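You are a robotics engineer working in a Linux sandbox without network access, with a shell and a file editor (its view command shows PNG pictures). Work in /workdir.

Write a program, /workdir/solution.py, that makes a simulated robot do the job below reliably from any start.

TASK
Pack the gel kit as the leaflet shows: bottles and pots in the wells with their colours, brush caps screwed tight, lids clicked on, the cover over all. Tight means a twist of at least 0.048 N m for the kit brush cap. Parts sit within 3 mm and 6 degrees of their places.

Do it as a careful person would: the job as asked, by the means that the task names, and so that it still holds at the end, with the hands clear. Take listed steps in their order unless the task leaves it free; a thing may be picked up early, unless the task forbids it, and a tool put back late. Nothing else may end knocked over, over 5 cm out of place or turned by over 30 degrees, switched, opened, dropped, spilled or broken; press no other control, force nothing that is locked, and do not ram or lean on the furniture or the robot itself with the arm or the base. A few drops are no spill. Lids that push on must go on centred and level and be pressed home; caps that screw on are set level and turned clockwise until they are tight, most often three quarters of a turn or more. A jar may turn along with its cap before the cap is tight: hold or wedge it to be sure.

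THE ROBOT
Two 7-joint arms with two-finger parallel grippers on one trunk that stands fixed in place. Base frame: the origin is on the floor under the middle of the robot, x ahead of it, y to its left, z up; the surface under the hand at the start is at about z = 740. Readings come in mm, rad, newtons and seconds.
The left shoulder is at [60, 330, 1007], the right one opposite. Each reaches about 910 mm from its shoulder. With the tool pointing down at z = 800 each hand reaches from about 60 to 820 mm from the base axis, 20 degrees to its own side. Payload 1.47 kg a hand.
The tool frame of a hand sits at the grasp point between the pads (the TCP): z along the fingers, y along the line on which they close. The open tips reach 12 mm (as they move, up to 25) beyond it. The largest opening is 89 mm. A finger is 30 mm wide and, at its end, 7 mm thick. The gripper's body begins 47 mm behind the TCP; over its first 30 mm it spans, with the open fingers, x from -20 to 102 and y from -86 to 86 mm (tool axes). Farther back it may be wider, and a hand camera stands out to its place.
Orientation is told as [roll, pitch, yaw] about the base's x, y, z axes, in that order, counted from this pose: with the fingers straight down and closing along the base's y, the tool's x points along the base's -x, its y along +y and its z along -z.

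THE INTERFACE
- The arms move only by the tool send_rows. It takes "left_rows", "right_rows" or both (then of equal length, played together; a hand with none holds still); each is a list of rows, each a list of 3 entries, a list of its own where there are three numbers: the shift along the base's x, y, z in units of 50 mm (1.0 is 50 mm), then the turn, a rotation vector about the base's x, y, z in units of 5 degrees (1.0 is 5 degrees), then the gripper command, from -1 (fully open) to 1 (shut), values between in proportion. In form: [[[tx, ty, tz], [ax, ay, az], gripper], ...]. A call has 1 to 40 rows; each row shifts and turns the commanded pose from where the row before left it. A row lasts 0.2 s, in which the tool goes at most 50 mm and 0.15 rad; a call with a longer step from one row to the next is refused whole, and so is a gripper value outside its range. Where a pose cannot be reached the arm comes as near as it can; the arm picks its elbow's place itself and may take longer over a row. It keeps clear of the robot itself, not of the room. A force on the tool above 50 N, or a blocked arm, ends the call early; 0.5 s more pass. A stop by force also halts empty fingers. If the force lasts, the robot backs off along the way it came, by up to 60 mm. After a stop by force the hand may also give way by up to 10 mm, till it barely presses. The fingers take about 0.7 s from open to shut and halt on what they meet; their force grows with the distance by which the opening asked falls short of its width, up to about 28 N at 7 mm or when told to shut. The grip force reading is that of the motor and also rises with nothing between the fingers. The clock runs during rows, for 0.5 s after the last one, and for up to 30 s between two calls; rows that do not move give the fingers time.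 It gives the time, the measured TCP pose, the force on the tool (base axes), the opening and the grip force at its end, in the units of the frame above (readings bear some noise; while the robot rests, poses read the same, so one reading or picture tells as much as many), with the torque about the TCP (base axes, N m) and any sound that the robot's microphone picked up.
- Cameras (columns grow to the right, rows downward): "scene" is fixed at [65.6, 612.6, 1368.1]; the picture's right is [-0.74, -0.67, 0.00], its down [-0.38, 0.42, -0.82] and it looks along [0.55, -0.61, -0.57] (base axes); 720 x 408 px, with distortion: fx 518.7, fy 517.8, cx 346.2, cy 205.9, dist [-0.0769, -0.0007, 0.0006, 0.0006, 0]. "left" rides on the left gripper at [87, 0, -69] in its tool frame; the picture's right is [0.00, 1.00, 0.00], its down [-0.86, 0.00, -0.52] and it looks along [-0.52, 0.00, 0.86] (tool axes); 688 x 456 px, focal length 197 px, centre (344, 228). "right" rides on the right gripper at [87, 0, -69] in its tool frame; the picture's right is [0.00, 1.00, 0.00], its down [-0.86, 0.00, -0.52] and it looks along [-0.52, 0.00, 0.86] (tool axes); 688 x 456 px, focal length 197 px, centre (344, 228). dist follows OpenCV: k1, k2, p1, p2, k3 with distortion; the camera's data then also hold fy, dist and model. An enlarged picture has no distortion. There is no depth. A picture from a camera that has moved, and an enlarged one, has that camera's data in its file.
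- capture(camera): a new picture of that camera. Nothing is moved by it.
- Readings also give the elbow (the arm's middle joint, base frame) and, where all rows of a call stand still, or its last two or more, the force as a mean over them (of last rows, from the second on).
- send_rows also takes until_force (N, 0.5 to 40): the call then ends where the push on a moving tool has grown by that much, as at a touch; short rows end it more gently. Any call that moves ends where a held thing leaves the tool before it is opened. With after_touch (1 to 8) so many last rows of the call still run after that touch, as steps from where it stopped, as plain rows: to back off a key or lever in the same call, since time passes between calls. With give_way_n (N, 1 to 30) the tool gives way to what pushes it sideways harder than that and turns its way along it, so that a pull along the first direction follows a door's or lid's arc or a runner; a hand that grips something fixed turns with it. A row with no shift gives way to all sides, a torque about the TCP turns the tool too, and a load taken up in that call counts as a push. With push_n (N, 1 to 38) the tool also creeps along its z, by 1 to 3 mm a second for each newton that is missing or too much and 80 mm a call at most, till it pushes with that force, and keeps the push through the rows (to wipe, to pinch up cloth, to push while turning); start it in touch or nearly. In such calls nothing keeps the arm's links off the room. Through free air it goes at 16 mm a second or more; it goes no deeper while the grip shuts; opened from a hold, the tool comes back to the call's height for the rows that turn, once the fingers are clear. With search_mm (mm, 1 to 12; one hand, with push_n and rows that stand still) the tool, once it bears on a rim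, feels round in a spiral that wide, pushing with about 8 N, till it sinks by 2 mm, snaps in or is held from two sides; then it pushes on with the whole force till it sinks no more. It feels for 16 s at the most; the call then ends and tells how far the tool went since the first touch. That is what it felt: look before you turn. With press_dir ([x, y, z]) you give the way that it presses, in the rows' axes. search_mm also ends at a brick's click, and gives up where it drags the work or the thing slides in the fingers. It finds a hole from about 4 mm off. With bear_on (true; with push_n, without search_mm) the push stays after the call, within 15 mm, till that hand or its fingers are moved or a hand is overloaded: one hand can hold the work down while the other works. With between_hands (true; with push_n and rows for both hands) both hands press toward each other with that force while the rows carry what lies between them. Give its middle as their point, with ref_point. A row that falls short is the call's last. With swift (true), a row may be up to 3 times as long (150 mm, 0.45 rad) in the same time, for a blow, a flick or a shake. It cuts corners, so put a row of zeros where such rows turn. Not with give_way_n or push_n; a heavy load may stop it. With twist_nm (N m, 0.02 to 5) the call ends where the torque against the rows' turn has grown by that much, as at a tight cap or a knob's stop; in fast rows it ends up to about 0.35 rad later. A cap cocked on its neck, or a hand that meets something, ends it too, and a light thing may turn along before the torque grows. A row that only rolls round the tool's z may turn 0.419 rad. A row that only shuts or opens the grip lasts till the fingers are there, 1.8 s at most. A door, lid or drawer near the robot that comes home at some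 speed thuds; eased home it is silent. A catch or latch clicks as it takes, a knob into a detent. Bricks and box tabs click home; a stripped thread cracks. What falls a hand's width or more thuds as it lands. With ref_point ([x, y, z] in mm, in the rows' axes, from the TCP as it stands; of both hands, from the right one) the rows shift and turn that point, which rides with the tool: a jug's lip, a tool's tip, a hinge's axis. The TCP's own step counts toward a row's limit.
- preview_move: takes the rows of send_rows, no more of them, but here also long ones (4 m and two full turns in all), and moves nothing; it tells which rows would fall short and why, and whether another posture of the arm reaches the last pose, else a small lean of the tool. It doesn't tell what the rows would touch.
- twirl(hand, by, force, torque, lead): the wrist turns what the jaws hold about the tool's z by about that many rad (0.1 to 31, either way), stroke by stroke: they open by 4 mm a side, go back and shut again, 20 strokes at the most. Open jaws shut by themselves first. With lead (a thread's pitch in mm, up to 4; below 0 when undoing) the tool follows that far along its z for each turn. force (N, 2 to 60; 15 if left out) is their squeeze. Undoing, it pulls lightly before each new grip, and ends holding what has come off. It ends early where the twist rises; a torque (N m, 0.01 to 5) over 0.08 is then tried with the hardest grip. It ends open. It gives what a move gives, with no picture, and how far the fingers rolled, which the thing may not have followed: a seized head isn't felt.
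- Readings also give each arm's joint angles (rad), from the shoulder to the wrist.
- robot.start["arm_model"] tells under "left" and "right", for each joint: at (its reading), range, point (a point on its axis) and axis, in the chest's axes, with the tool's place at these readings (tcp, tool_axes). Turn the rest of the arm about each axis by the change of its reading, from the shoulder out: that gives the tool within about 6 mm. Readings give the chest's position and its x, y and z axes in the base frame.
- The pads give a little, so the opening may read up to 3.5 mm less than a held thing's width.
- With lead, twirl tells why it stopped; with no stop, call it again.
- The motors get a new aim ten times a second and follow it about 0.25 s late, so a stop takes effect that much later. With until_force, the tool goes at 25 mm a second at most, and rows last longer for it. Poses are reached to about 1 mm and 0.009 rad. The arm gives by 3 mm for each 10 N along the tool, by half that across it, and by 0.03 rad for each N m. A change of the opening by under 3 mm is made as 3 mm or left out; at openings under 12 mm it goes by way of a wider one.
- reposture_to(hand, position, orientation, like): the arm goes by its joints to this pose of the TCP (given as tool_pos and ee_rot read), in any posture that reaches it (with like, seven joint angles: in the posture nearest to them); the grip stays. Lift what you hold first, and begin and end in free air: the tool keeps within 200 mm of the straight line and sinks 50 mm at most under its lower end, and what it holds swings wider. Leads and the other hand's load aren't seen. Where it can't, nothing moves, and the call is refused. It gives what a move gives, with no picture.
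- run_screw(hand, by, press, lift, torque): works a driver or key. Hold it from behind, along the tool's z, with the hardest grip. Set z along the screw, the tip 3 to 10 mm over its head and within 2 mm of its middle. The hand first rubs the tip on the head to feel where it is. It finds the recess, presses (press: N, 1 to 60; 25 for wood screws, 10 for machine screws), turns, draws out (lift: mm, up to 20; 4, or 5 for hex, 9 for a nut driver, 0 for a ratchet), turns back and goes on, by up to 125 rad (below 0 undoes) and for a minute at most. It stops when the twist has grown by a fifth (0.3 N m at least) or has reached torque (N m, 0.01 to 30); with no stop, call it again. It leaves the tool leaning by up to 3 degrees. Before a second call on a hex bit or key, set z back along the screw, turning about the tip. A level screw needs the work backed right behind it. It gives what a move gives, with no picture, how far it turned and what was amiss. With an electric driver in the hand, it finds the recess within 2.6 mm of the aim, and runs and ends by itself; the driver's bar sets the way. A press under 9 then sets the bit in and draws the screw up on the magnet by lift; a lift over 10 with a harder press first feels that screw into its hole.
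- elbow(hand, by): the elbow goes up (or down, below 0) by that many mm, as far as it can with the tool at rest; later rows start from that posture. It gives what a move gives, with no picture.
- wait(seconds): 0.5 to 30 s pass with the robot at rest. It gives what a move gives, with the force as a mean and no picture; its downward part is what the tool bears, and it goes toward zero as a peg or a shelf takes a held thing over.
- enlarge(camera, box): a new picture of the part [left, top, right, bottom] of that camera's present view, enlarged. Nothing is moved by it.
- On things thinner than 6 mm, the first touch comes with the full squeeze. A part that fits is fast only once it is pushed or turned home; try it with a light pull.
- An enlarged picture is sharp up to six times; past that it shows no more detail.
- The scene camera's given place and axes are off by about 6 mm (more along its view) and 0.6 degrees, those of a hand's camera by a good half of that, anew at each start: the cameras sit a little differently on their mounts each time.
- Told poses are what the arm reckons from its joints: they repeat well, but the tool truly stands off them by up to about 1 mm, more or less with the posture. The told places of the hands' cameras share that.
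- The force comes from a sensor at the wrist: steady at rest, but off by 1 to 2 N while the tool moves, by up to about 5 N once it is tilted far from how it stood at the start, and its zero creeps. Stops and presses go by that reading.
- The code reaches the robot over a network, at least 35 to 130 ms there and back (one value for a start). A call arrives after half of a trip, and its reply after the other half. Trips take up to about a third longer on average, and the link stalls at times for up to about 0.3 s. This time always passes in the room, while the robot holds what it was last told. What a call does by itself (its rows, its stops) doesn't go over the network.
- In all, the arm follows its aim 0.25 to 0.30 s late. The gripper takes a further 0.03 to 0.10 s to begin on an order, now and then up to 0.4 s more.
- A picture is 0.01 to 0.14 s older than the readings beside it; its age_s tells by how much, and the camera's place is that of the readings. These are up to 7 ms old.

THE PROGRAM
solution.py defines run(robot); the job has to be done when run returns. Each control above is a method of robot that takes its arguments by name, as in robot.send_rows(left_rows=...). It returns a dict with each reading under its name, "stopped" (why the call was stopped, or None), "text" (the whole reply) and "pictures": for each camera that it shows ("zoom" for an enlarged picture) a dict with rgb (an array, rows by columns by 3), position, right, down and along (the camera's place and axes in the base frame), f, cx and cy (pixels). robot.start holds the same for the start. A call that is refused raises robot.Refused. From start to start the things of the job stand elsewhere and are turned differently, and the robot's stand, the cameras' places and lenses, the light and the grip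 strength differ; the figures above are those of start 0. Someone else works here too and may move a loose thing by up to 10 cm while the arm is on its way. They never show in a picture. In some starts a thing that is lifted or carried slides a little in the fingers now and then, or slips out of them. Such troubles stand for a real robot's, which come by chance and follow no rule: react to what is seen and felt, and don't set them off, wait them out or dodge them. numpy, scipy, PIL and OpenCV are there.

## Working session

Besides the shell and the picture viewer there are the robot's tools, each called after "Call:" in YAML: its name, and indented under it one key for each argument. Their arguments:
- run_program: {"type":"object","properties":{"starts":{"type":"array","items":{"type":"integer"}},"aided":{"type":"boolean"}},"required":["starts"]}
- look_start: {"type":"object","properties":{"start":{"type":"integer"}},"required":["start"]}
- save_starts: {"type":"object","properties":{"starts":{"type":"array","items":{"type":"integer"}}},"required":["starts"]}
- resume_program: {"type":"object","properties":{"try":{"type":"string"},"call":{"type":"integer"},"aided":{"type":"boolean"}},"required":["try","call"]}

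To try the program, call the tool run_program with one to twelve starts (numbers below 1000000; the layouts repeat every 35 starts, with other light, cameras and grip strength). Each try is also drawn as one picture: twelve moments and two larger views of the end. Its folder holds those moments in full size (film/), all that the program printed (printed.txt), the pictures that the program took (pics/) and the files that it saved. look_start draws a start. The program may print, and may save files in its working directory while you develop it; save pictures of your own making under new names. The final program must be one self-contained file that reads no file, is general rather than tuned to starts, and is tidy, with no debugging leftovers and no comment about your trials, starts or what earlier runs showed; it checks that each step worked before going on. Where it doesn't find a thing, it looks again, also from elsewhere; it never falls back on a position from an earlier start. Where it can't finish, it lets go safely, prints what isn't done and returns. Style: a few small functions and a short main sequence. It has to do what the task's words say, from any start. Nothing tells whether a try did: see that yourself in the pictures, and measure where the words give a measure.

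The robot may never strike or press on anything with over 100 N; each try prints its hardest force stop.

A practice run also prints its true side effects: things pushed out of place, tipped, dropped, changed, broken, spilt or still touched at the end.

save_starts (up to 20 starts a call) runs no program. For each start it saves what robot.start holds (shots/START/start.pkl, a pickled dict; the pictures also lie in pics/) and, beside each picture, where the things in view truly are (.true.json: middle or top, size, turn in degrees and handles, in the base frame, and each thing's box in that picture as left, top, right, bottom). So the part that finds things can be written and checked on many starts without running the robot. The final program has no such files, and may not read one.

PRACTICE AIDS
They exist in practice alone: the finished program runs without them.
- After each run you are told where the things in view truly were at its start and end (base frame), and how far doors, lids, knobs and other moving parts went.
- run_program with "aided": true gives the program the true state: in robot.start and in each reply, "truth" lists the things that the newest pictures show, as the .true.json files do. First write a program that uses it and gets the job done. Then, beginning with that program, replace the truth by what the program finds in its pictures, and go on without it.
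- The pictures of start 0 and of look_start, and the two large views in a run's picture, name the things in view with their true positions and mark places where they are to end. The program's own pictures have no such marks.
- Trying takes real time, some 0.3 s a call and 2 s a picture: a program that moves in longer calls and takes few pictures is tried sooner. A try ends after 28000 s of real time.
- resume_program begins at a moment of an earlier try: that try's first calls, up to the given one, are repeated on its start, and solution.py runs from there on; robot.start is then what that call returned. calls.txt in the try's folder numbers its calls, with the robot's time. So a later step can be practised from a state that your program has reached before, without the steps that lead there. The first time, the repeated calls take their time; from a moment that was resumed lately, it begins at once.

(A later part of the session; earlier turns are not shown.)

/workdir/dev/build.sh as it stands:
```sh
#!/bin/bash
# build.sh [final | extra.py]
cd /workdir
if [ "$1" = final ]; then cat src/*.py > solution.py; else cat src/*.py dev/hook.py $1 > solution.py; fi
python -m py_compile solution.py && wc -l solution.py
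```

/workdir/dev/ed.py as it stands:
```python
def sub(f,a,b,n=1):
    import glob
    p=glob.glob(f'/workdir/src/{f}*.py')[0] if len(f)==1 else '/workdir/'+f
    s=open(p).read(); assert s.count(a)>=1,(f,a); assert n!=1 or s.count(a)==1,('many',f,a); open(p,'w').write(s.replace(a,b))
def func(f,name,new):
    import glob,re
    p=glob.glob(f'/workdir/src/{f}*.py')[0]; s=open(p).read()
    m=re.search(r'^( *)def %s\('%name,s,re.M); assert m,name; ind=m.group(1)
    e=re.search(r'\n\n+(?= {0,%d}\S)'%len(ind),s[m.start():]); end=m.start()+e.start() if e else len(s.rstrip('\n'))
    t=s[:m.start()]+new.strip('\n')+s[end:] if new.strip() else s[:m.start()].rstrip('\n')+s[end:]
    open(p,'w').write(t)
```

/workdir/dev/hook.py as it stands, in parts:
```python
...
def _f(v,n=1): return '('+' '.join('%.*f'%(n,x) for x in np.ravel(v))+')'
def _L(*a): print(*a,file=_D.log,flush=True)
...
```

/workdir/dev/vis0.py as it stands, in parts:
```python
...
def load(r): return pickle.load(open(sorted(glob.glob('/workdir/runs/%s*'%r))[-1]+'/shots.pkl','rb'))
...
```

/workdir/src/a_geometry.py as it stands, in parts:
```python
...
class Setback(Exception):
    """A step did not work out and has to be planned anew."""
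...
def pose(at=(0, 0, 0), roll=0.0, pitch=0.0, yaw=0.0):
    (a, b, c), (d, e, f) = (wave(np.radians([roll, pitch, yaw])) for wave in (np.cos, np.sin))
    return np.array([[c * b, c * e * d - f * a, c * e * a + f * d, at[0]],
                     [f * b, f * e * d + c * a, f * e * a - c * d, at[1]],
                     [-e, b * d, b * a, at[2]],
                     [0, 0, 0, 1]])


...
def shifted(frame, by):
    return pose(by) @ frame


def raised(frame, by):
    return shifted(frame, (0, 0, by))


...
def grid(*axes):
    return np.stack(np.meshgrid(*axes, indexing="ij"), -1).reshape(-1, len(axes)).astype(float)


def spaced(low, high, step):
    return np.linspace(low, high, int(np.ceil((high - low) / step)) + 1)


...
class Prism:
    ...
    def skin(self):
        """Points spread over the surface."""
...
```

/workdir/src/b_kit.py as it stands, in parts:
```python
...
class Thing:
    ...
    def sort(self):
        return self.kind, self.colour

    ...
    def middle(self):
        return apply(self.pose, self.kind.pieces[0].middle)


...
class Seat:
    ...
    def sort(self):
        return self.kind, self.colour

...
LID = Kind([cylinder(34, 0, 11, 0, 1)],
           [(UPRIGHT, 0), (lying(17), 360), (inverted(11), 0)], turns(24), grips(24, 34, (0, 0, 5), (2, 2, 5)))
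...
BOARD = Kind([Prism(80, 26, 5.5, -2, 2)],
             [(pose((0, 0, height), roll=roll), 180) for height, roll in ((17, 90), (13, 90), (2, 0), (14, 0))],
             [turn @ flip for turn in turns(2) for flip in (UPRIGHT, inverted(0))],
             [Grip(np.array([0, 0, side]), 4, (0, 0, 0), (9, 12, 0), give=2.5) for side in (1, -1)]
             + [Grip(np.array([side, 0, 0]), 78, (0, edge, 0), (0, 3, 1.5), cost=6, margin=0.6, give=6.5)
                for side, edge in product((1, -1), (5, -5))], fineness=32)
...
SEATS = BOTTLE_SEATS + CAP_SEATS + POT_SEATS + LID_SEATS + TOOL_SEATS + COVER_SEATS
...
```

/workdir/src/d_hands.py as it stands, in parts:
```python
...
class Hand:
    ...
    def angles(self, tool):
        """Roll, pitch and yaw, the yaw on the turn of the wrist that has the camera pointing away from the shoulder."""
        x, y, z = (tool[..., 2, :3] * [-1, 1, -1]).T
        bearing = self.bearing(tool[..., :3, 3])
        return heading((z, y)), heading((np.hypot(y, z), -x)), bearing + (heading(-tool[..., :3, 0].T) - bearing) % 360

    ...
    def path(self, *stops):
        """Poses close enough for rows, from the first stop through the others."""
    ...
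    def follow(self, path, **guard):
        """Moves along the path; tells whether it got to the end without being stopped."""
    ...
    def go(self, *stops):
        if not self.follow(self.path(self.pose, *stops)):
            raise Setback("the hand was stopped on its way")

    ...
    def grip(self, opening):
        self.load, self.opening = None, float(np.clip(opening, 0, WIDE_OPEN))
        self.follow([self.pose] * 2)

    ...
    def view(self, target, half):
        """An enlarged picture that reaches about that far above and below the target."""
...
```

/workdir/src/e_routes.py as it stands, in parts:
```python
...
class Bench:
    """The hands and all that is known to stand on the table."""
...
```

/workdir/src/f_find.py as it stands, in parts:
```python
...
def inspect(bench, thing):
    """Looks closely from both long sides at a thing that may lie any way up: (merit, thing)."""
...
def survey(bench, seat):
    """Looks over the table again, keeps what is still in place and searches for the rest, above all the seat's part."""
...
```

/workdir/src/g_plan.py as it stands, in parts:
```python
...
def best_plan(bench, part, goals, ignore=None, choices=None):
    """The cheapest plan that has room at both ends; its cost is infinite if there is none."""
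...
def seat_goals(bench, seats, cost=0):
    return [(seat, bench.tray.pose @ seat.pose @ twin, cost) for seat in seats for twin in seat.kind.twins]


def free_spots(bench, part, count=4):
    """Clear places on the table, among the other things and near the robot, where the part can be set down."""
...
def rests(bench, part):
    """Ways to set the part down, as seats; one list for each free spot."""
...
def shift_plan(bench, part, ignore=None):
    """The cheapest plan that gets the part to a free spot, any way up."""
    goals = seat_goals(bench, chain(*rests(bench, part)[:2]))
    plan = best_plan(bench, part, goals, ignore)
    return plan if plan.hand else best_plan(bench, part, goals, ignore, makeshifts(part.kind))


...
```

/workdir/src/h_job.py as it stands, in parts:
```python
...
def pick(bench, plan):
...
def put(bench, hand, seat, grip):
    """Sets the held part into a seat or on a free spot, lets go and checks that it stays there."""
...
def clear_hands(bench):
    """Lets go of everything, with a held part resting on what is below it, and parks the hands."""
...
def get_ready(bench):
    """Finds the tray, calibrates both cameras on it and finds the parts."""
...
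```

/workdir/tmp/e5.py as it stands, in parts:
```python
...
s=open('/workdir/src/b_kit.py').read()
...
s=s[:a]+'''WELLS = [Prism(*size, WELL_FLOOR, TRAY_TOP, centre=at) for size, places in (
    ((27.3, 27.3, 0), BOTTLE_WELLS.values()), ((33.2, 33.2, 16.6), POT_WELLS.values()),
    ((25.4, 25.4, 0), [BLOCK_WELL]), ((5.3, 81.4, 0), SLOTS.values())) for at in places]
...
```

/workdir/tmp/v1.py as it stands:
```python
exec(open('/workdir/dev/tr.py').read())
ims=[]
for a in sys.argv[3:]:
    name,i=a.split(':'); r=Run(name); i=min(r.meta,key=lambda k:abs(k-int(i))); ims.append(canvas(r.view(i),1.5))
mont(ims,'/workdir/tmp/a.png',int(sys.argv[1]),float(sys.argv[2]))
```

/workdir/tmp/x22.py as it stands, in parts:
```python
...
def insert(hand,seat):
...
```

View /workdir/tmp/a.png

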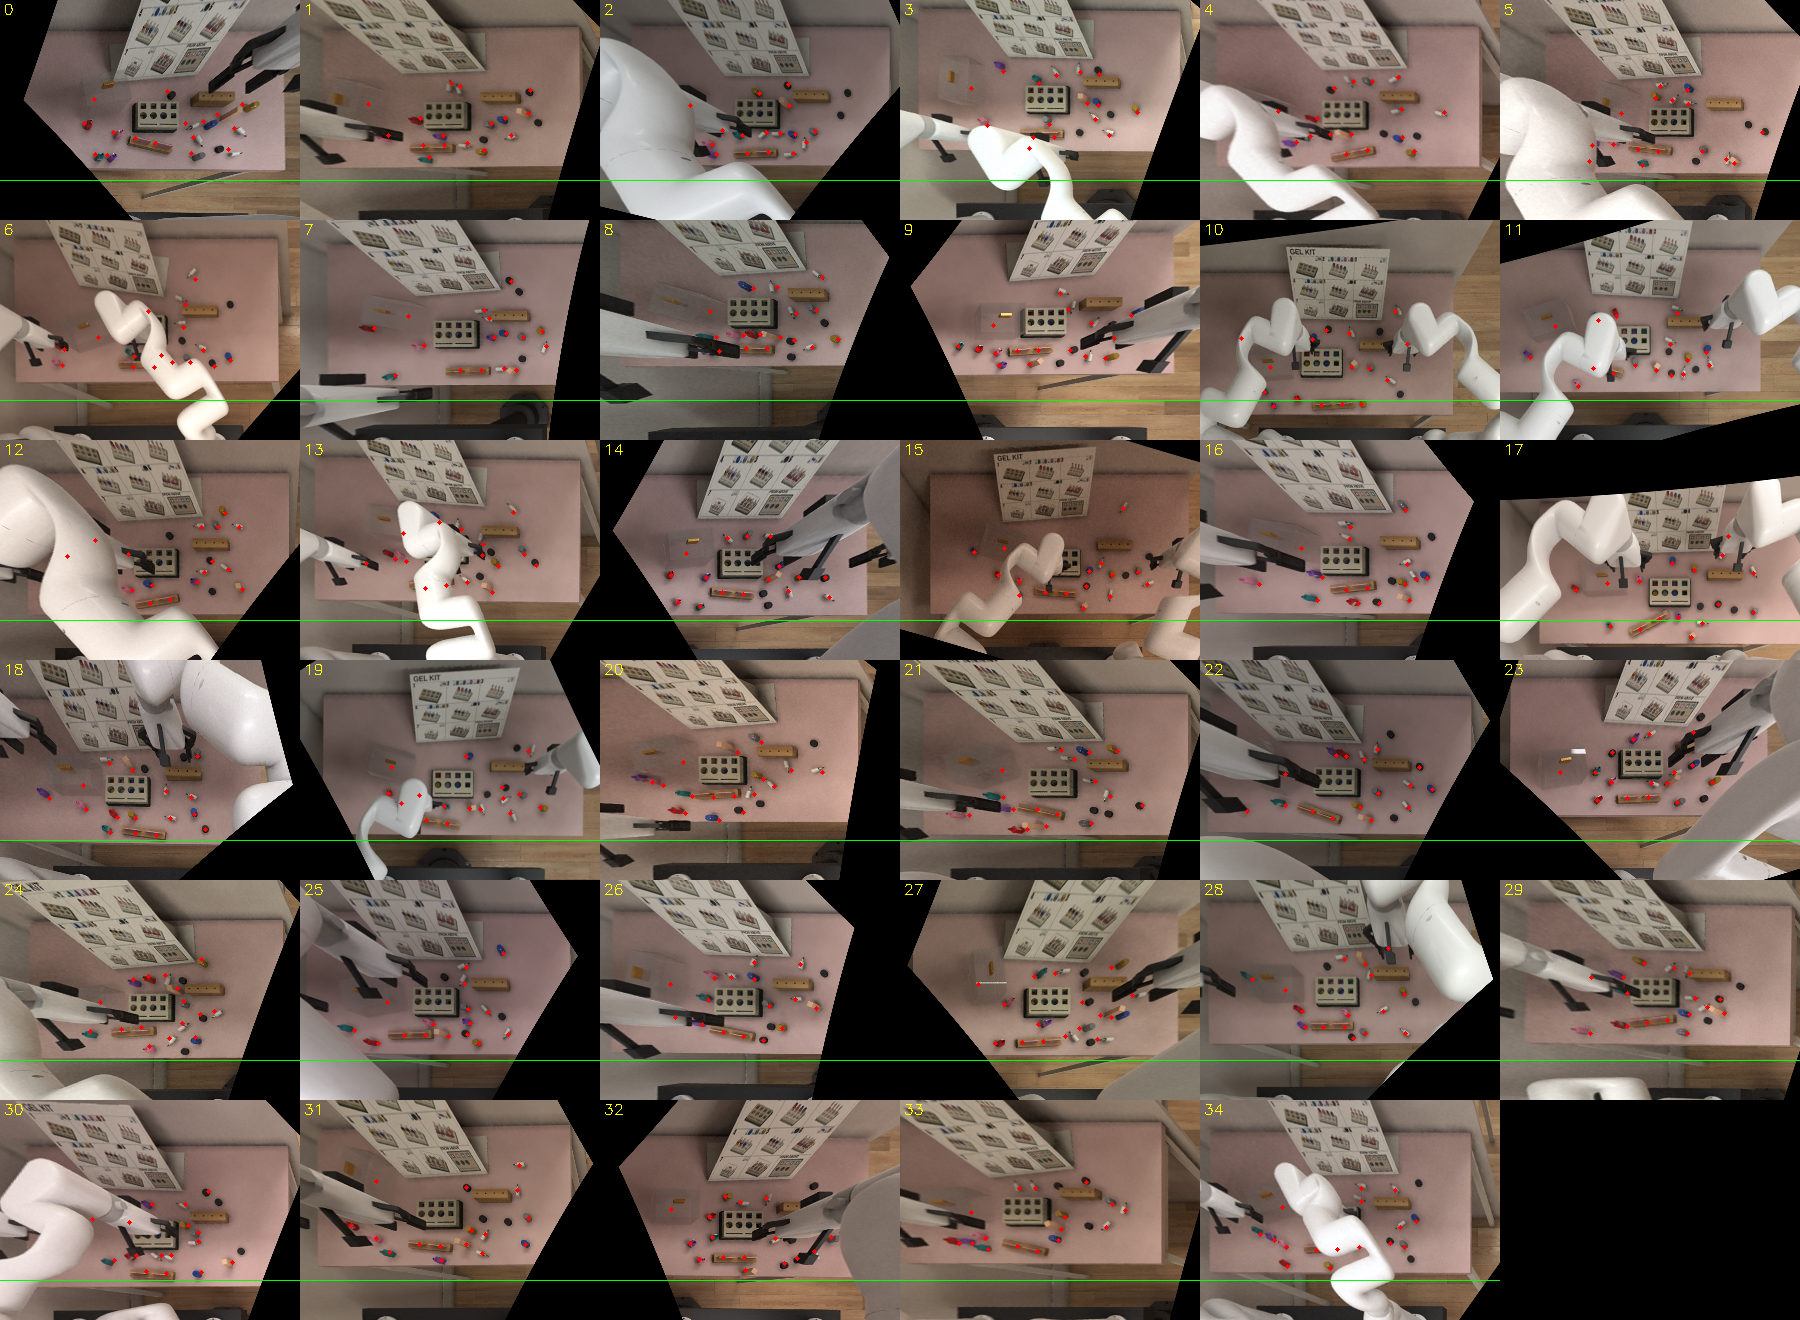

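```bash
cd /workdir; python - <<'E'
import sys; sys.path.insert(0,'dev')
from ed import sub,func
func('g','free_spots','''def free_spots(bench, part, count=4):
    """Clear places within the area that the things were laid out in, near the robot, where the part can be set down."""
    obstacles, size = bench.obstacles(part)[:, :2], norm(part.kind.skin[:, :2], axis=1).max()

    def drawback(spot):
        room = norm(obstacles - spot, axis=1).min() - size
        return norm((spot - [450, 0]) * [1, 0.4]) + 4 * max(75 - room, 0) if room > 30 else np.inf

    chosen, spots = [], grid(*(spaced(low + size, high, 25) for low, high in bench.area))
    for cost, *spot in sorted((drawback(spot), *spot) for spot in spots):
        if cost < np.inf and len(chosen) < count and all(norm(other - spot) > 90 for other in chosen):
            chosen.append(np.array(spot))
    return chosen
''')
sub('e','''Counter(), 0
''','''Counter(), 0
        self.area = None
''')
sub('f','''Thing(*sort), False)], 0.12)
''','''Thing(*sort), False)], 0.12)
    if len(bench.parts) < 10:
        raise Setback("most of the kit is missing")
    bench.area = np.sort([part.middle[:2] for part in bench.parts], 0)[[1, -2]].T
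''')
E
cat dev/pl.py; cat tmp/p3.py; cat tmp/lay.py; cat dev/mc.py
```

```text
# offline planner on the first survey of logged runs: pl.py RUN... (V=1 verbose, ONLY=name part)
exec(open('/workdir/dev/tr.py').read())
class R:
    def __init__(s): s.start=pickle.load(open('/workdir/shots/0/start.pkl','rb'))
def build(name,k=0):
    r=Run(name); e=[e for e in r.events if e['tag']=='identify'][k]; b=Bench(R())
    th=[Thing(NK[k_],c,T,next((s for s in SEATS if s.name==sn),None),k_=='bottle' and T[2,2]>.9) for k_,c,T,sn in e['things']]
    b.tray.pose,b.leaflet.pose=th[0].pose,th[1].pose; b.parts=th[2:]; return b
def simulate(b,seats,verbose=False):
    notes=[]
    for seat in seats:
        for leg in range(5):
            t=time.time(); parts=[p for p in b.parts if (p.kind,p.colour,p.seat)==(seat.kind,seat.colour,None)]
            try:
                p=plan_for(b,parts,seat)
                h=p.hand; g=p.part.pose@p.grasp; h.pose=h.home; h.gap=p.opening; h.load=None
                n1=len(route(b,h,raised(g,hover(p.part.kind)))); h.pose=raised(g,hover(p.part.kind)); h.load=p.part; h.hold=p.hold; h.gap=p.grip.width
                goal=b.tray.pose@best_twin(b,h,p.seat,p.grip); pl=goal@inv(p.hold); n2=len(route(b,h,raised(pl,p.seat.depth+18))); h.load=None
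            except Setback as e:
                for h in b.hands: h.load=None
                notes.append('FAIL %s: %s %s'%(seat.name,e,[x.pose[:2,3].round() for x in parts])); break
            tw=lambda T: (h.angles(T)[1],h.angles(T)[2]-h.bearing(T[:3,3])-180)
            line='%s %.0f %s p%.0f tw%.0f -> p%.0f tw%.0f o%.0f %s %.0fs'%(seat.name,p.cost,h.side[0],*tw(g),*tw(pl),p.opening,'' if p.seat.depth else ('' if p.grip in p.part.kind.grips else 'MAKESHIFT w%.0f a%.0f s%.0f '%(p.grip.width,p.grip.aside,p.grip.spare))+'SPOT t%.0f'%np.degrees(np.arccos(goal[2,2].clip(-1,1))),time.time()-t)
            if verbose or not p.seat.depth or p.cost>13: notes.append(line+(' hold %s'%p.hold[:3,3].round() if verbose else ''))
            p.part.pose=goal; p.part.label_known=goal[2,2]>.9
            if p.part not in parts: notes.append('neighbour')
            if p.seat.depth:
                p.part.seat=seat
                if seat.kind is CAP:
                    try: hh,arc=best_arc(b,p.part,29); (len(arc)<17 or hh.angles(arc[0])[1]>1) and notes.append('arc %d p%.0f'%(5*len(arc)-5,hh.angles(arc[0])[1]))
                    except Setback as e: notes.append('FAIL screw '+seat.name)
                break
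        else: notes.append('FAIL too many '+seat.name)
    return notes
if sys.argv[0].endswith('pl.py'):
    for name in sys.argv[1:]:
        b=build(name); print(name,b.tray.pose[:2,3].round(),*simulate(b,[s for s in SEATS if os.environ.get('ONLY','') in s.name],'V' in os.environ),sep='\n    ',flush=True)
exec(open('/workdir/dev/mc.py').read())
for k in (map(int,sys.argv[1:]) if sys.argv[1:] else sorted(L)):
    b=layout(k); t=time.time(); print(k,b.tray.pose[:2,3].round(),*simulate(b,SEATS),'%.0fs'%(time.time()-t),sep='\n    ',flush=True)
exec(open('/workdir/dev/pl.py').read())
L=pickle.load(open('/workdir/tmp/layouts.pkl','rb')) if os.path.exists('/workdir/tmp/layouts.pkl') else {}
for d in sorted(glob.glob('/workdir/runs/0*')):
    n=os.path.basename(d)
    try:
        t=pickle.load(open(d+'/trace.pkl','rb')); e=[e for e in t['events'] if e['tag']=='identify'][0]
        if sum(x[1]!='wood' for x in e['things'])==20 and not e.get('done'): L[int(n.split('start')[1])%35]=e['things']
    except Exception as x: pass
pickle.dump(L,open('/workdir/tmp/layouts.pkl','wb')); print(sorted(L))
# Monte Carlo of dropped parts: mc.py N seed [kinds]
exec(open('/workdir/dev/pl.py').read())
L=pickle.load(open('/workdir/tmp/layouts.pkl','rb'))
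def layout(k):
    b=Bench(R()); th=[Thing(NK[k_],c,T.copy(),None,k_=='bottle') for k_,c,T,sn in L[k]]
    b.tray.pose,b.leaflet.pose=th[0].pose,th[1].pose; b.parts=th[2:]; return b
def gap(b,p):
    P=apply(p.pose,p.kind.skin)
    return min(min(pc.distance(apply(inv(t.pose),P)).min() for pc in t.kind.pieces+t.kind.unseen) for t in b.things(p) if not(t.kind is TRAY and p.kind.foot(p.pose)>TABLE+20))
def case(seed,kinds=None):
    rng=np.random.default_rng(seed); k=rng.choice(sorted(L)); b=layout(k)
    seats=[i for i,s in enumerate(SEATS[:-1]) if not kinds or KN[s.kind] in kinds]; i=rng.choice(seats)
    for s in SEATS[:i+1]:
        c=[p for p in b.parts if (p.kind,p.colour,p.seat)==(s.kind,s.colour,None)]; p=c[rng.integers(len(c))]
        if s is not SEATS[i]: p.seat,p.pose=s,b.tray.pose@s.pose
    home=p.middle; to=(b.tray.pose@s.pose)[:3,3]-home; to[2]=0
    for tries in range(999):
        at=home+to*min(rng.exponential(50)/norm(to),1)+rng.normal(0,20+tries,3); st=[x for x,_ in p.kind.stances if p.kind.foot(x)<1]
        j=rng.integers(len(st)) if p.kind is not CAP else 0
        if p.kind is LID and j==1: continue
        mid=apply(st[j],p.kind.pieces[0].middle)*[1,1,0]
        p.pose=pose((*at[:2],b.floor(at)),yaw=rng.uniform(0,360))@pose(-mid)@st[j]; p.label_known=False
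        if gap(b,p)>0: break
    if p.kind in(CAP,POT) and abs(p.pose[2,2])<.1 and b.floor(at)==TABLE:
        way=np.cross(p.pose[:3,2],[0,0,1])*rng.choice([-1,1])
        for _ in range(int(rng.uniform(0,60))):
            old=p.pose; p.pose=shifted(old,way)
            if gap(b,p)<0.2: p.pose=old; break
    if p.kind is BOTTLE and j==0: p.label_known=True
    for q in list(b.parts):
        if q is not p and (q.kind,q.colour,q.seat)==(p.kind,p.colour,None): q.colour='x'
    return k,b,s,p,j
if sys.argv[0].endswith('mc.py'):
    n,s0=int(sys.argv[1]),int(sys.argv[2]); tot=Counter(); bad=Counter(); t0=time.time()
    for seed in (range(s0,s0+n) if 'SEEDS' not in os.environ else map(int,os.environ['SEEDS'].split())):
        k,b,s,p,j=case(seed,sys.argv[3:]); rel=apply(inv(b.tray.pose),p.middle).round(); ab=p.middle.round(); y=heading(p.pose[:,2]) if abs(p.pose[2,2])<.5 else heading(p.pose[:,0])
        notes=simulate(b,[s]); key=KN[s.kind],int(j); tot[key]+=1; tot['makeshift',0]+=any('MAKES' in x for x in notes); tot['neighbour',0]+='neighbour' in notes; 'V' in os.environ and print(seed,*notes,sep='\n   ')
        if any('FAIL' in x for x in notes): bad[key]+=1; print(seed,'L',k,key,'rel',rel,'abs',ab[:2],'y%.0f'%y,'legs',len(notes),notes[-1][:60],flush=True)
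    print({k:(bad[k],v) for k,v in sorted(tot.items())},'%.0fs'%(time.time()-t0))
```

```bash
cd /workdir; sed -i 's/b.parts=th\[2:\]; return b/b.parts=th[2:]; b.area=np.sort([p.middle[:2] for p in b.parts],0)[[1,-2]].T; return b/' dev/pl.py dev/mc.py; sed -i 's/        if gap(b,p)>0: break/        if gap(b,p)>0 and at[0]>b.tray.pose[0,3]-245: break/' dev/mc.py; python tmp/lay.py
cat > tmp/x23.py <<'E'
_VAR=[None]; _ins=insert
def insert(hand,seat):
    v=_VAR[0]; _ins(hand,seat)
    if v is None: return
    way=-hand.load.pose[:3,2]*[1,1,0]; loose,press,drag=v; hand.load=None; _L('DRAG',v,_f(way))
    if loose: hand.grip(loose)
    start=hand.pose; pts=[start]+[shifted(start,way*d-[0,0,press]) for d in np.linspace(0,drag,10)]
    for a in range(0,10,2): hand.follow(pts[a:a+3]) if False else None
    hand.follow(pts)
    hand.view(hand.pose[:3,3],50)
    hand.grip(50); hand.go(raised(hand.pose,50)); raise Setback('tipped')
def _main(robot):
    bench=Bench(robot); get_ready(bench); res=[]
    def move(part,test):
        goals=seat_goals(bench,[r for r in chain(*rests(bench,part)) if test(r.pose)]); plan=best_plan(bench,part,goals)
        if not plan.hand: plan=shift_plan(bench,part); _VAR[0]=None
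        try:
            pick(bench,plan); put(bench,plan.hand,plan.seat,plan.grip); return plan,True
        except Setback as e:
            _L('FAILED',e); clear_hands(bench); bench.parts.remove(part); v=_VAR[0]
            for d in ((25,-15,60) if v else (0,)):
                part.pose=shifted(plan.goal,-plan.goal[:3,2]*[1,1,0]*d)
                m,t=inspect(bench,part)
                if m>0.2: break
            if m<0.2:
                survey(bench,[s for s in SEATS if s.sort==part.sort][0]); t=min((p for p in bench.parts if p.kind is part.kind),key=lambda p:norm(p.middle-part.middle)); bench.parts.remove(t)
            part.pose=t.pose; bench.parts.append(part); return plan,False
    lid=min((p for p in bench.parts if p.kind is LID),key=lambda p:norm(p.middle-[550,-250,740]))
    V=[(0,2,20),(0,5,20),(32.5,3,20),(33.5,2,20)]
    for i in range(12):
        if lid.pose[2,2]>0.5: _VAR[0]=None; move(lid,lambda T:abs(T[2,2])<0.1)
        _VAR[0]=V[i%4]; z=lid.pose[2,2]; plan,ok=move(lid,lambda T:abs(T[2,2])<0.1)
        res.append('%s p%.0f %+.0f>%+.0f d%.0f'%(i%4 if _VAR[0] else 'x',plan.hand.angles(plan.goal@inv(plan.hold))[1],z,lid.pose[2,2],norm((lid.middle-plan.goal[:3,3])[:2]))); _L('RESULT',res[-1])
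    print(res); res=[]; _VAR[0]=None
    board=[p for p in bench.parts if p.kind is BOARD][0]
    for i in range(6):
        flat=abs(board.pose[2,2])>0.9; plan,ok=move(board,(lambda T:abs(T[2,2])<0.1) if flat else (lambda T:abs(T[2,2])>0.9))
        res.append('%s w%.0f %s'%('flat' if flat else 'edge',plan.grip.width,ok)); _L('RESULT',res[-1])
    print(res)
E
dev/build.sh tmp/x23.py
```

```text
[0, 1, 2, 4, 5, 6, 7, 8, 9, 10, 11, 12, 13, 14, 15, 17]
1734 solution.py
```

Call:
run_program:
  starts: [16,18]
  aided: true

```text
start 16: the program ran to its end; ended at 1314 s after 825 calls; force stops 0; side effects: none; picture: runs/028_start16/film.png
truly, at the start (base frame, mm): red kit bottle middle [381.0, -44.0, 760.0], turned -45.0 degrees; pink kit bottle middle [480.0, 452.0, 760.0], turned -77.0 degrees; purple kit bottle middle [515.0, 140.0, 760.0], turned -66.0 degrees; teal kit bottle middle [400.0, 163.0, 760.0], turned 154.0 degrees; gold glitter pot middle [477.0, -275.0, 755.0], turned 99.0 degrees; silver glitter pot middle [846.0, -278.0, 755.0], turned 159.0 degrees; blue glitter pot middle [510.0, -385.0, 755.0], turned 113.0 degrees; buffing block middle [398.0, -298.0, 768.0], turned 165.0 degrees; mini emery board middle [449.0, 17.0, 757.0], turned -84.0 degrees; mini emery board middle [460.0, -87.0, 757.0], turned -84.0 degrees; clear kit cover middle [656.0, 241.0, 786.0], turned 81.0 degrees; kit brush cap middle [763.0, -2.0, 749.0], turned 3.0 degrees; kit brush cap middle [701.0, 4.0, 749.0], turned 156.0 degrees; kit brush cap middle [505.0, -332.0, 749.0], turned -55.0 degrees; kit brush cap middle [576.0, -286.0, 749.0], turned -160.0 degrees; pot lid middle [384.0, -146.0, 745.0], turned 76.0 degrees
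truly, at the end (base frame, mm): red kit bottle middle [381.0, -44.0, 760.0], turned -45.0 degrees; pink kit bottle middle [480.0, 452.0, 760.0], turned -77.0 degrees; purple kit bottle middle [515.0, 140.0, 760.0], turned -66.0 degrees; teal kit bottle middle [400.0, 163.0, 760.0], turned 154.0 degrees; gold glitter pot middle [477.0, -275.0, 755.0], turned 99.0 degrees; silver glitter pot middle [846.0, -278.0, 755.0], turned 159.0 degrees; blue glitter pot middle [510.0, -385.0, 755.0], turned 113.0 degrees; buffing block middle [398.0, -298.0, 768.0], turned 165.0 degrees; mini emery board middle [521.0, -199.0, 753.0], turned -60.0 degrees; mini emery board middle [459.0, -85.0, 757.0], turned -84.0 degrees; clear kit cover middle [656.0, 241.0, 786.0], turned 81.0 degrees; kit brush cap middle [763.0, -2.0, 749.0], turned 3.0 degrees; kit brush cap middle [701.0, 4.0, 749.0], turned 156.0 degrees; kit brush cap middle [505.0, -332.0, 749.0], turned -55.0 degrees; kit brush cap middle [576.0, -286.0, 749.0], turned -160.0 degrees; pot lid middle [384.0, -146.0, 745.0], turned 76.0 degrees
['0 p-30 -1>+1 d25', '1 p-30 -1>-1 d18', '2 p-30 -1>-1 d26', '3 p-30 -1>-1 d27', '0 p-30 -1>+1 d28', '1 p-30 -1>+1 d27', '2 p-30 -1>-1 d28', '3 p-30 -1>-1 d26', '0 p-30 -1>+1 d24', '1 p-30 -1>+1 d25', '2 p-30 -1>-1 d30', '3 p-30 -1>-1 d31']
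['edge w78 True', 'edge w78 True', 'flat w78 True', 'edge w78 False', 'edge w78 True', 'flat w78 True']
clock 1314 wall 1083 cpu 236 calls 825

start 18: the program ran to its end; ended at 1571 s after 829 calls; force stops 0; side effects: gk lid on the floor; picture: runs/028_start18/film.png
truly, at the start (base frame, mm): red kit bottle middle [415.0, 165.0, 760.0], turned -153.0 degrees; pink kit bottle middle [452.0, 320.0, 760.0], turned -156.0 degrees; purple kit bottle middle [510.0, 502.0, 760.0], turned 122.0 degrees; teal kit bottle middle [340.0, 197.0, 760.0], turned -10.0 degrees; gold glitter pot middle [410.0, 75.0, 755.0], turned 1.0 degrees; silver glitter pot middle [716.0, -236.0, 755.0], turned 51.0 degrees; blue glitter pot middle [429.0, -222.0, 755.0], turned 42.0 degrees; buffing block middle [647.0, 88.0, 768.0], turned 122.0 degrees; mini emery board middle [335.0, 73.0, 757.0], turned -97.0 degrees; mini emery board middle [323.0, -31.0, 757.0], turned -97.0 degrees; clear kit cover middle [575.0, 331.0, 786.0], turned -89.0 degrees; kit brush cap middle [682.0, 205.0, 749.0], turned -180.0 degrees; kit brush cap middle [406.0, -104.0, 749.0], turned 168.0 degrees; kit brush cap middle [542.0, -82.0, 749.0], turned -93.0 degrees; kit brush cap middle [512.0, -207.0, 749.0], turned -21.0 degrees; pot lid middle [353.0, -277.0, 745.0], turned -142.0 degrees
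truly, at the end (base frame, mm): red kit bottle middle [415.0, 165.0, 760.0], turned -153.0 degrees; pink kit bottle middle [452.0, 320.0, 760.0], turned -156.0 degrees; purple kit bottle middle [510.0, 502.0, 760.0], turned 122.0 degrees; teal kit bottle middle [340.0, 197.0, 760.0], turned -10.0 degrees; gold glitter pot middle [410.0, 75.0, 755.0], turned 1.0 degrees; silver glitter pot middle [716.0, -236.0, 755.0], turned 51.0 degrees; blue glitter pot middle [429.0, -222.0, 755.0], turned 42.0 degrees; buffing block middle [647.0, 88.0, 768.0], turned 122.0 degrees; mini emery board middle [393.0, 285.0, 742.0], turned -99.0 degrees; mini emery board middle [323.0, -32.0, 757.0], turned -97.0 degrees; clear kit cover middle [575.0, 331.0, 786.0], turned -89.0 degrees; kit brush cap middle [682.0, 205.0, 749.0], turned -180.0 degrees; kit brush cap middle [406.0, -104.0, 749.0], turned 168.0 degrees; kit brush cap middle [542.0, -82.0, 749.0], turned -93.0 degrees; kit brush cap middle [512.0, -207.0, 749.0], turned -21.0 degrees; pot lid middle [285.0, -573.0, 5.0], turned -144.0 degrees
['0 p-30 +1>+1 d18', '1 p-35 -1>+1 d22', '2 p-35 -1>-1 d29', '3 p-30 -1>-1 d26', '0 p-30 -1>+1 d20', '1 p-30 -1>-1 d19', '2 p-30 -1>+1 d29', '3 p-30 -1>-1 d30', '0 p-30 -1>+1 d21', '1 p-30 -1>-1 d16', '2 p-30 -1>+1 d25', 'x p-0 +1>+1 d0']
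['edge w78 True', 'edge w78 False', 'edge w78 False', 'flat w78 False', 'flat w78 False', 'flat w78 False']
clock 1571 wall 1098 cpu 181 calls 829
```

```bash
cd /workdir; grep -A4 "^DRAG" runs/028_start16/log.txt | cut -c1-220 | head -30; grep -n "thud\|RESULT\|FAILED" runs/028_start18/log.txt | cut -c1-200 | tail -32; grep -n "FAILED" runs/028_start16/log.txt | tail -2; ids=$(grep -A3 "^DRAG" runs/028_start16/log.txt | grep -o "#[0-9]* view" | grep -o "[0-9]*" | head -6); python tmp/v1.py 3 0.7 $(for i in $ids; do echo 028_start16:$i; done)
```

```text
DRAG (0, 2, 20) (1.0 0.0 0.0)
  #112 t180 r 10 (466.2 -369.3 769.1) (-0.1 -30.4 179.8) F (-3.7 0.1 6.4) T (-0.060 0.130 -0.060) gap 33.3 q (-18 72 9)
  #113 view r (466.08 -368.41 769.00) (-0.1 -30.4 179.7) bend 0.94 slack 182
  #114 t182 r 1 (466.2 -369.1 769.1) (-0.1 -30.4 179.8) F (0.2 -0.2 -0.1) T (0.010 0.020 -0.020) gap 50.4 q (-18 72 9)
  #115 t183 r 2 (467.3 -369.6 817.0) (-0.1 -30.4 179.8) F (0.2 -0.1 -0.4) T (0.000 0.060 -0.010) gap 50.4 q (-14 78 7)
--
DRAG (0, 5, 20) (1.0 -0.0 -0.0)
  #168 t263 r 10 (465.7 -369.7 769.1) (0.0 -30.4 -179.8) F (-7.6 0.1 13.6) T (0.080 0.280 -0.020) gap 33.3 q (-21 73 12)
  #169 view r (465.47 -368.80 769.07) (-0.1 -30.4 180.1) bend 0.94 slack 182
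  #170 t265 r 1 (465.7 -369.7 769.1) (0.1 -30.4 -179.8) F (0.3 -0.2 -0.1) T (0.010 0.040 -0.020) gap 50.4 q (-21 73 12)
  #171 t266 r 2 (467.6 -369.3 815.4) (0.3 -29.8 -179.9) F (0.2 -0.3 -0.1) T (0.020 0.040 -0.030) gap 50.4 q (-18 78 10)
--
DRAG (32.5, 3, 20) (1.0 -0.0 0.0)
  #202 t319 r 1 (447.8 -369.3 772.2) (0.3 -30.6 -179.9) F (0.2 -0.5 0.1) T (0.050 0.010 -0.050) gap 32.7 q (-22 72 13)
  #203 t322 r 10 (467.5 -369.5 769.0) (0.0 -30.1 -179.7) F (-2.3 -0.2 4.6) T (0.040 0.110 -0.040) gap 32.7 q (-23 74 13)
  #204 view r (467.36 -368.74 768.98) (-0.0 -30.1 180.2) bend 0.93 slack 182
  #205 t324 r 1 (467.9 -369.6 769.0) (0.0 -30.0 -179.7) F (0.2 -0.2 -0.1) T (0.010 0.030 -0.030) gap 50.7 q (-23 73 13)
--
DRAG (33.5, 2, 20) (1.0 0.0 0.0)
  #237 t378 r 1 (447.9 -369.2 772.4) (0.0 -30.2 179.9) F (0.3 -0.3 0.0) T (0.020 0.030 -0.020) gap 33.3 q (-23 72 14)
  #238 t381 r 10 (467.7 -369.7 768.8) (0.0 -30.3 179.9) F (0.1 -0.4 0.4) T (0.010 0.030 -0.010) gap 33.3 q (-24 74 14)
  #239 view r (467.61 -368.79 768.98) (-0.0 -30.3 179.8) bend 0.94 slack 181
  #240 t382 r 1 (467.7 -369.6 768.8) (0.0 -30.3 179.9) F (0.2 -0.2 -0.1) T (0.010 0.030 -0.020) gap 50.4 q (-24 74 14)
--
DRAG (0, 2, 20) (1.0 0.0 0.0)
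  #273 t439 r 10 (467.3 -369.5 768.9) (0.1 -30.1 179.8) F (-1.8 -0.4 3.2) T (0.050 0.110 0.030) gap 34.5 q (-27 75 16)
  #274 view r (467.14 -368.82 768.97) (0.1 -30.2 179.8) bend 0.94 slack 182
  #275 t440 r 1 (467.2 -369.7 767.9) (0.1 -30.1 179.8) F (0.0 -0.3 -0.1) T (0.020 0.020 -0.020) gap 50.4 q (-27 75 16)
  #276 t441 r 2 (466.4 -369.5 817.7) (0.1 -30.1 179.8) F (0.1 -0.3 -0.3) T (0.020 0.040 -0.030) gap 50.4 q (-22 80 13)
--
452:RESULT 3 p-30 -1>-1 d26
483:FAILED tipped
493:RESULT 0 p-30 -1>+1 d20
524:FAILED a part is not where it was seen
563:FAILED tipped
595:RESULT 1 p-30 -1>-1 d19
626:FAILED tipped
636:RESULT 2 p-30 -1>+1 d29
667:FAILED a part is not where it was seen
708:FAILED tipped
740:RESULT 3 p-30 -1>-1 d30
771:FAILED tipped
781:RESULT 0 p-30 -1>+1 d21
811:FAILED a part is not where it was seen
850:FAILED tipped
883:RESULT 1 p-30 -1>-1 d16
914:FAILED tipped
924:RESULT 2 p-30 -1>+1 d25
937:  #669 t1275 r 23 (361.4 -175.7 891.9) (-0.1 4.8 -175.3) F (0.0 1.4 0.8) T (-0.210 0.010 -0.030) gap 25.2 q (-25 49 43) heard: thud stopped in row 13 (right hand): the held thing left the tool; th
940:FAILED the part slipped out of the fingers
1075:RESULT x p-0 +1>+1 d0
1105:RESULT edge w78 True
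1112:FAILED the arm can't get there
1122:RESULT edge w78 False
1133:FAILED the fingers did not close on the part
1143:RESULT edge w78 False
1150:FAILED the arm can't get there
1157:RESULT flat w78 False
1164:FAILED the arm can't get there
1171:RESULT flat w78 False
1178:FAILED the arm can't get there
1185:RESULT flat w78 False
952:FAILED tipped
1078:FAILED the fingers did not close on the part
```

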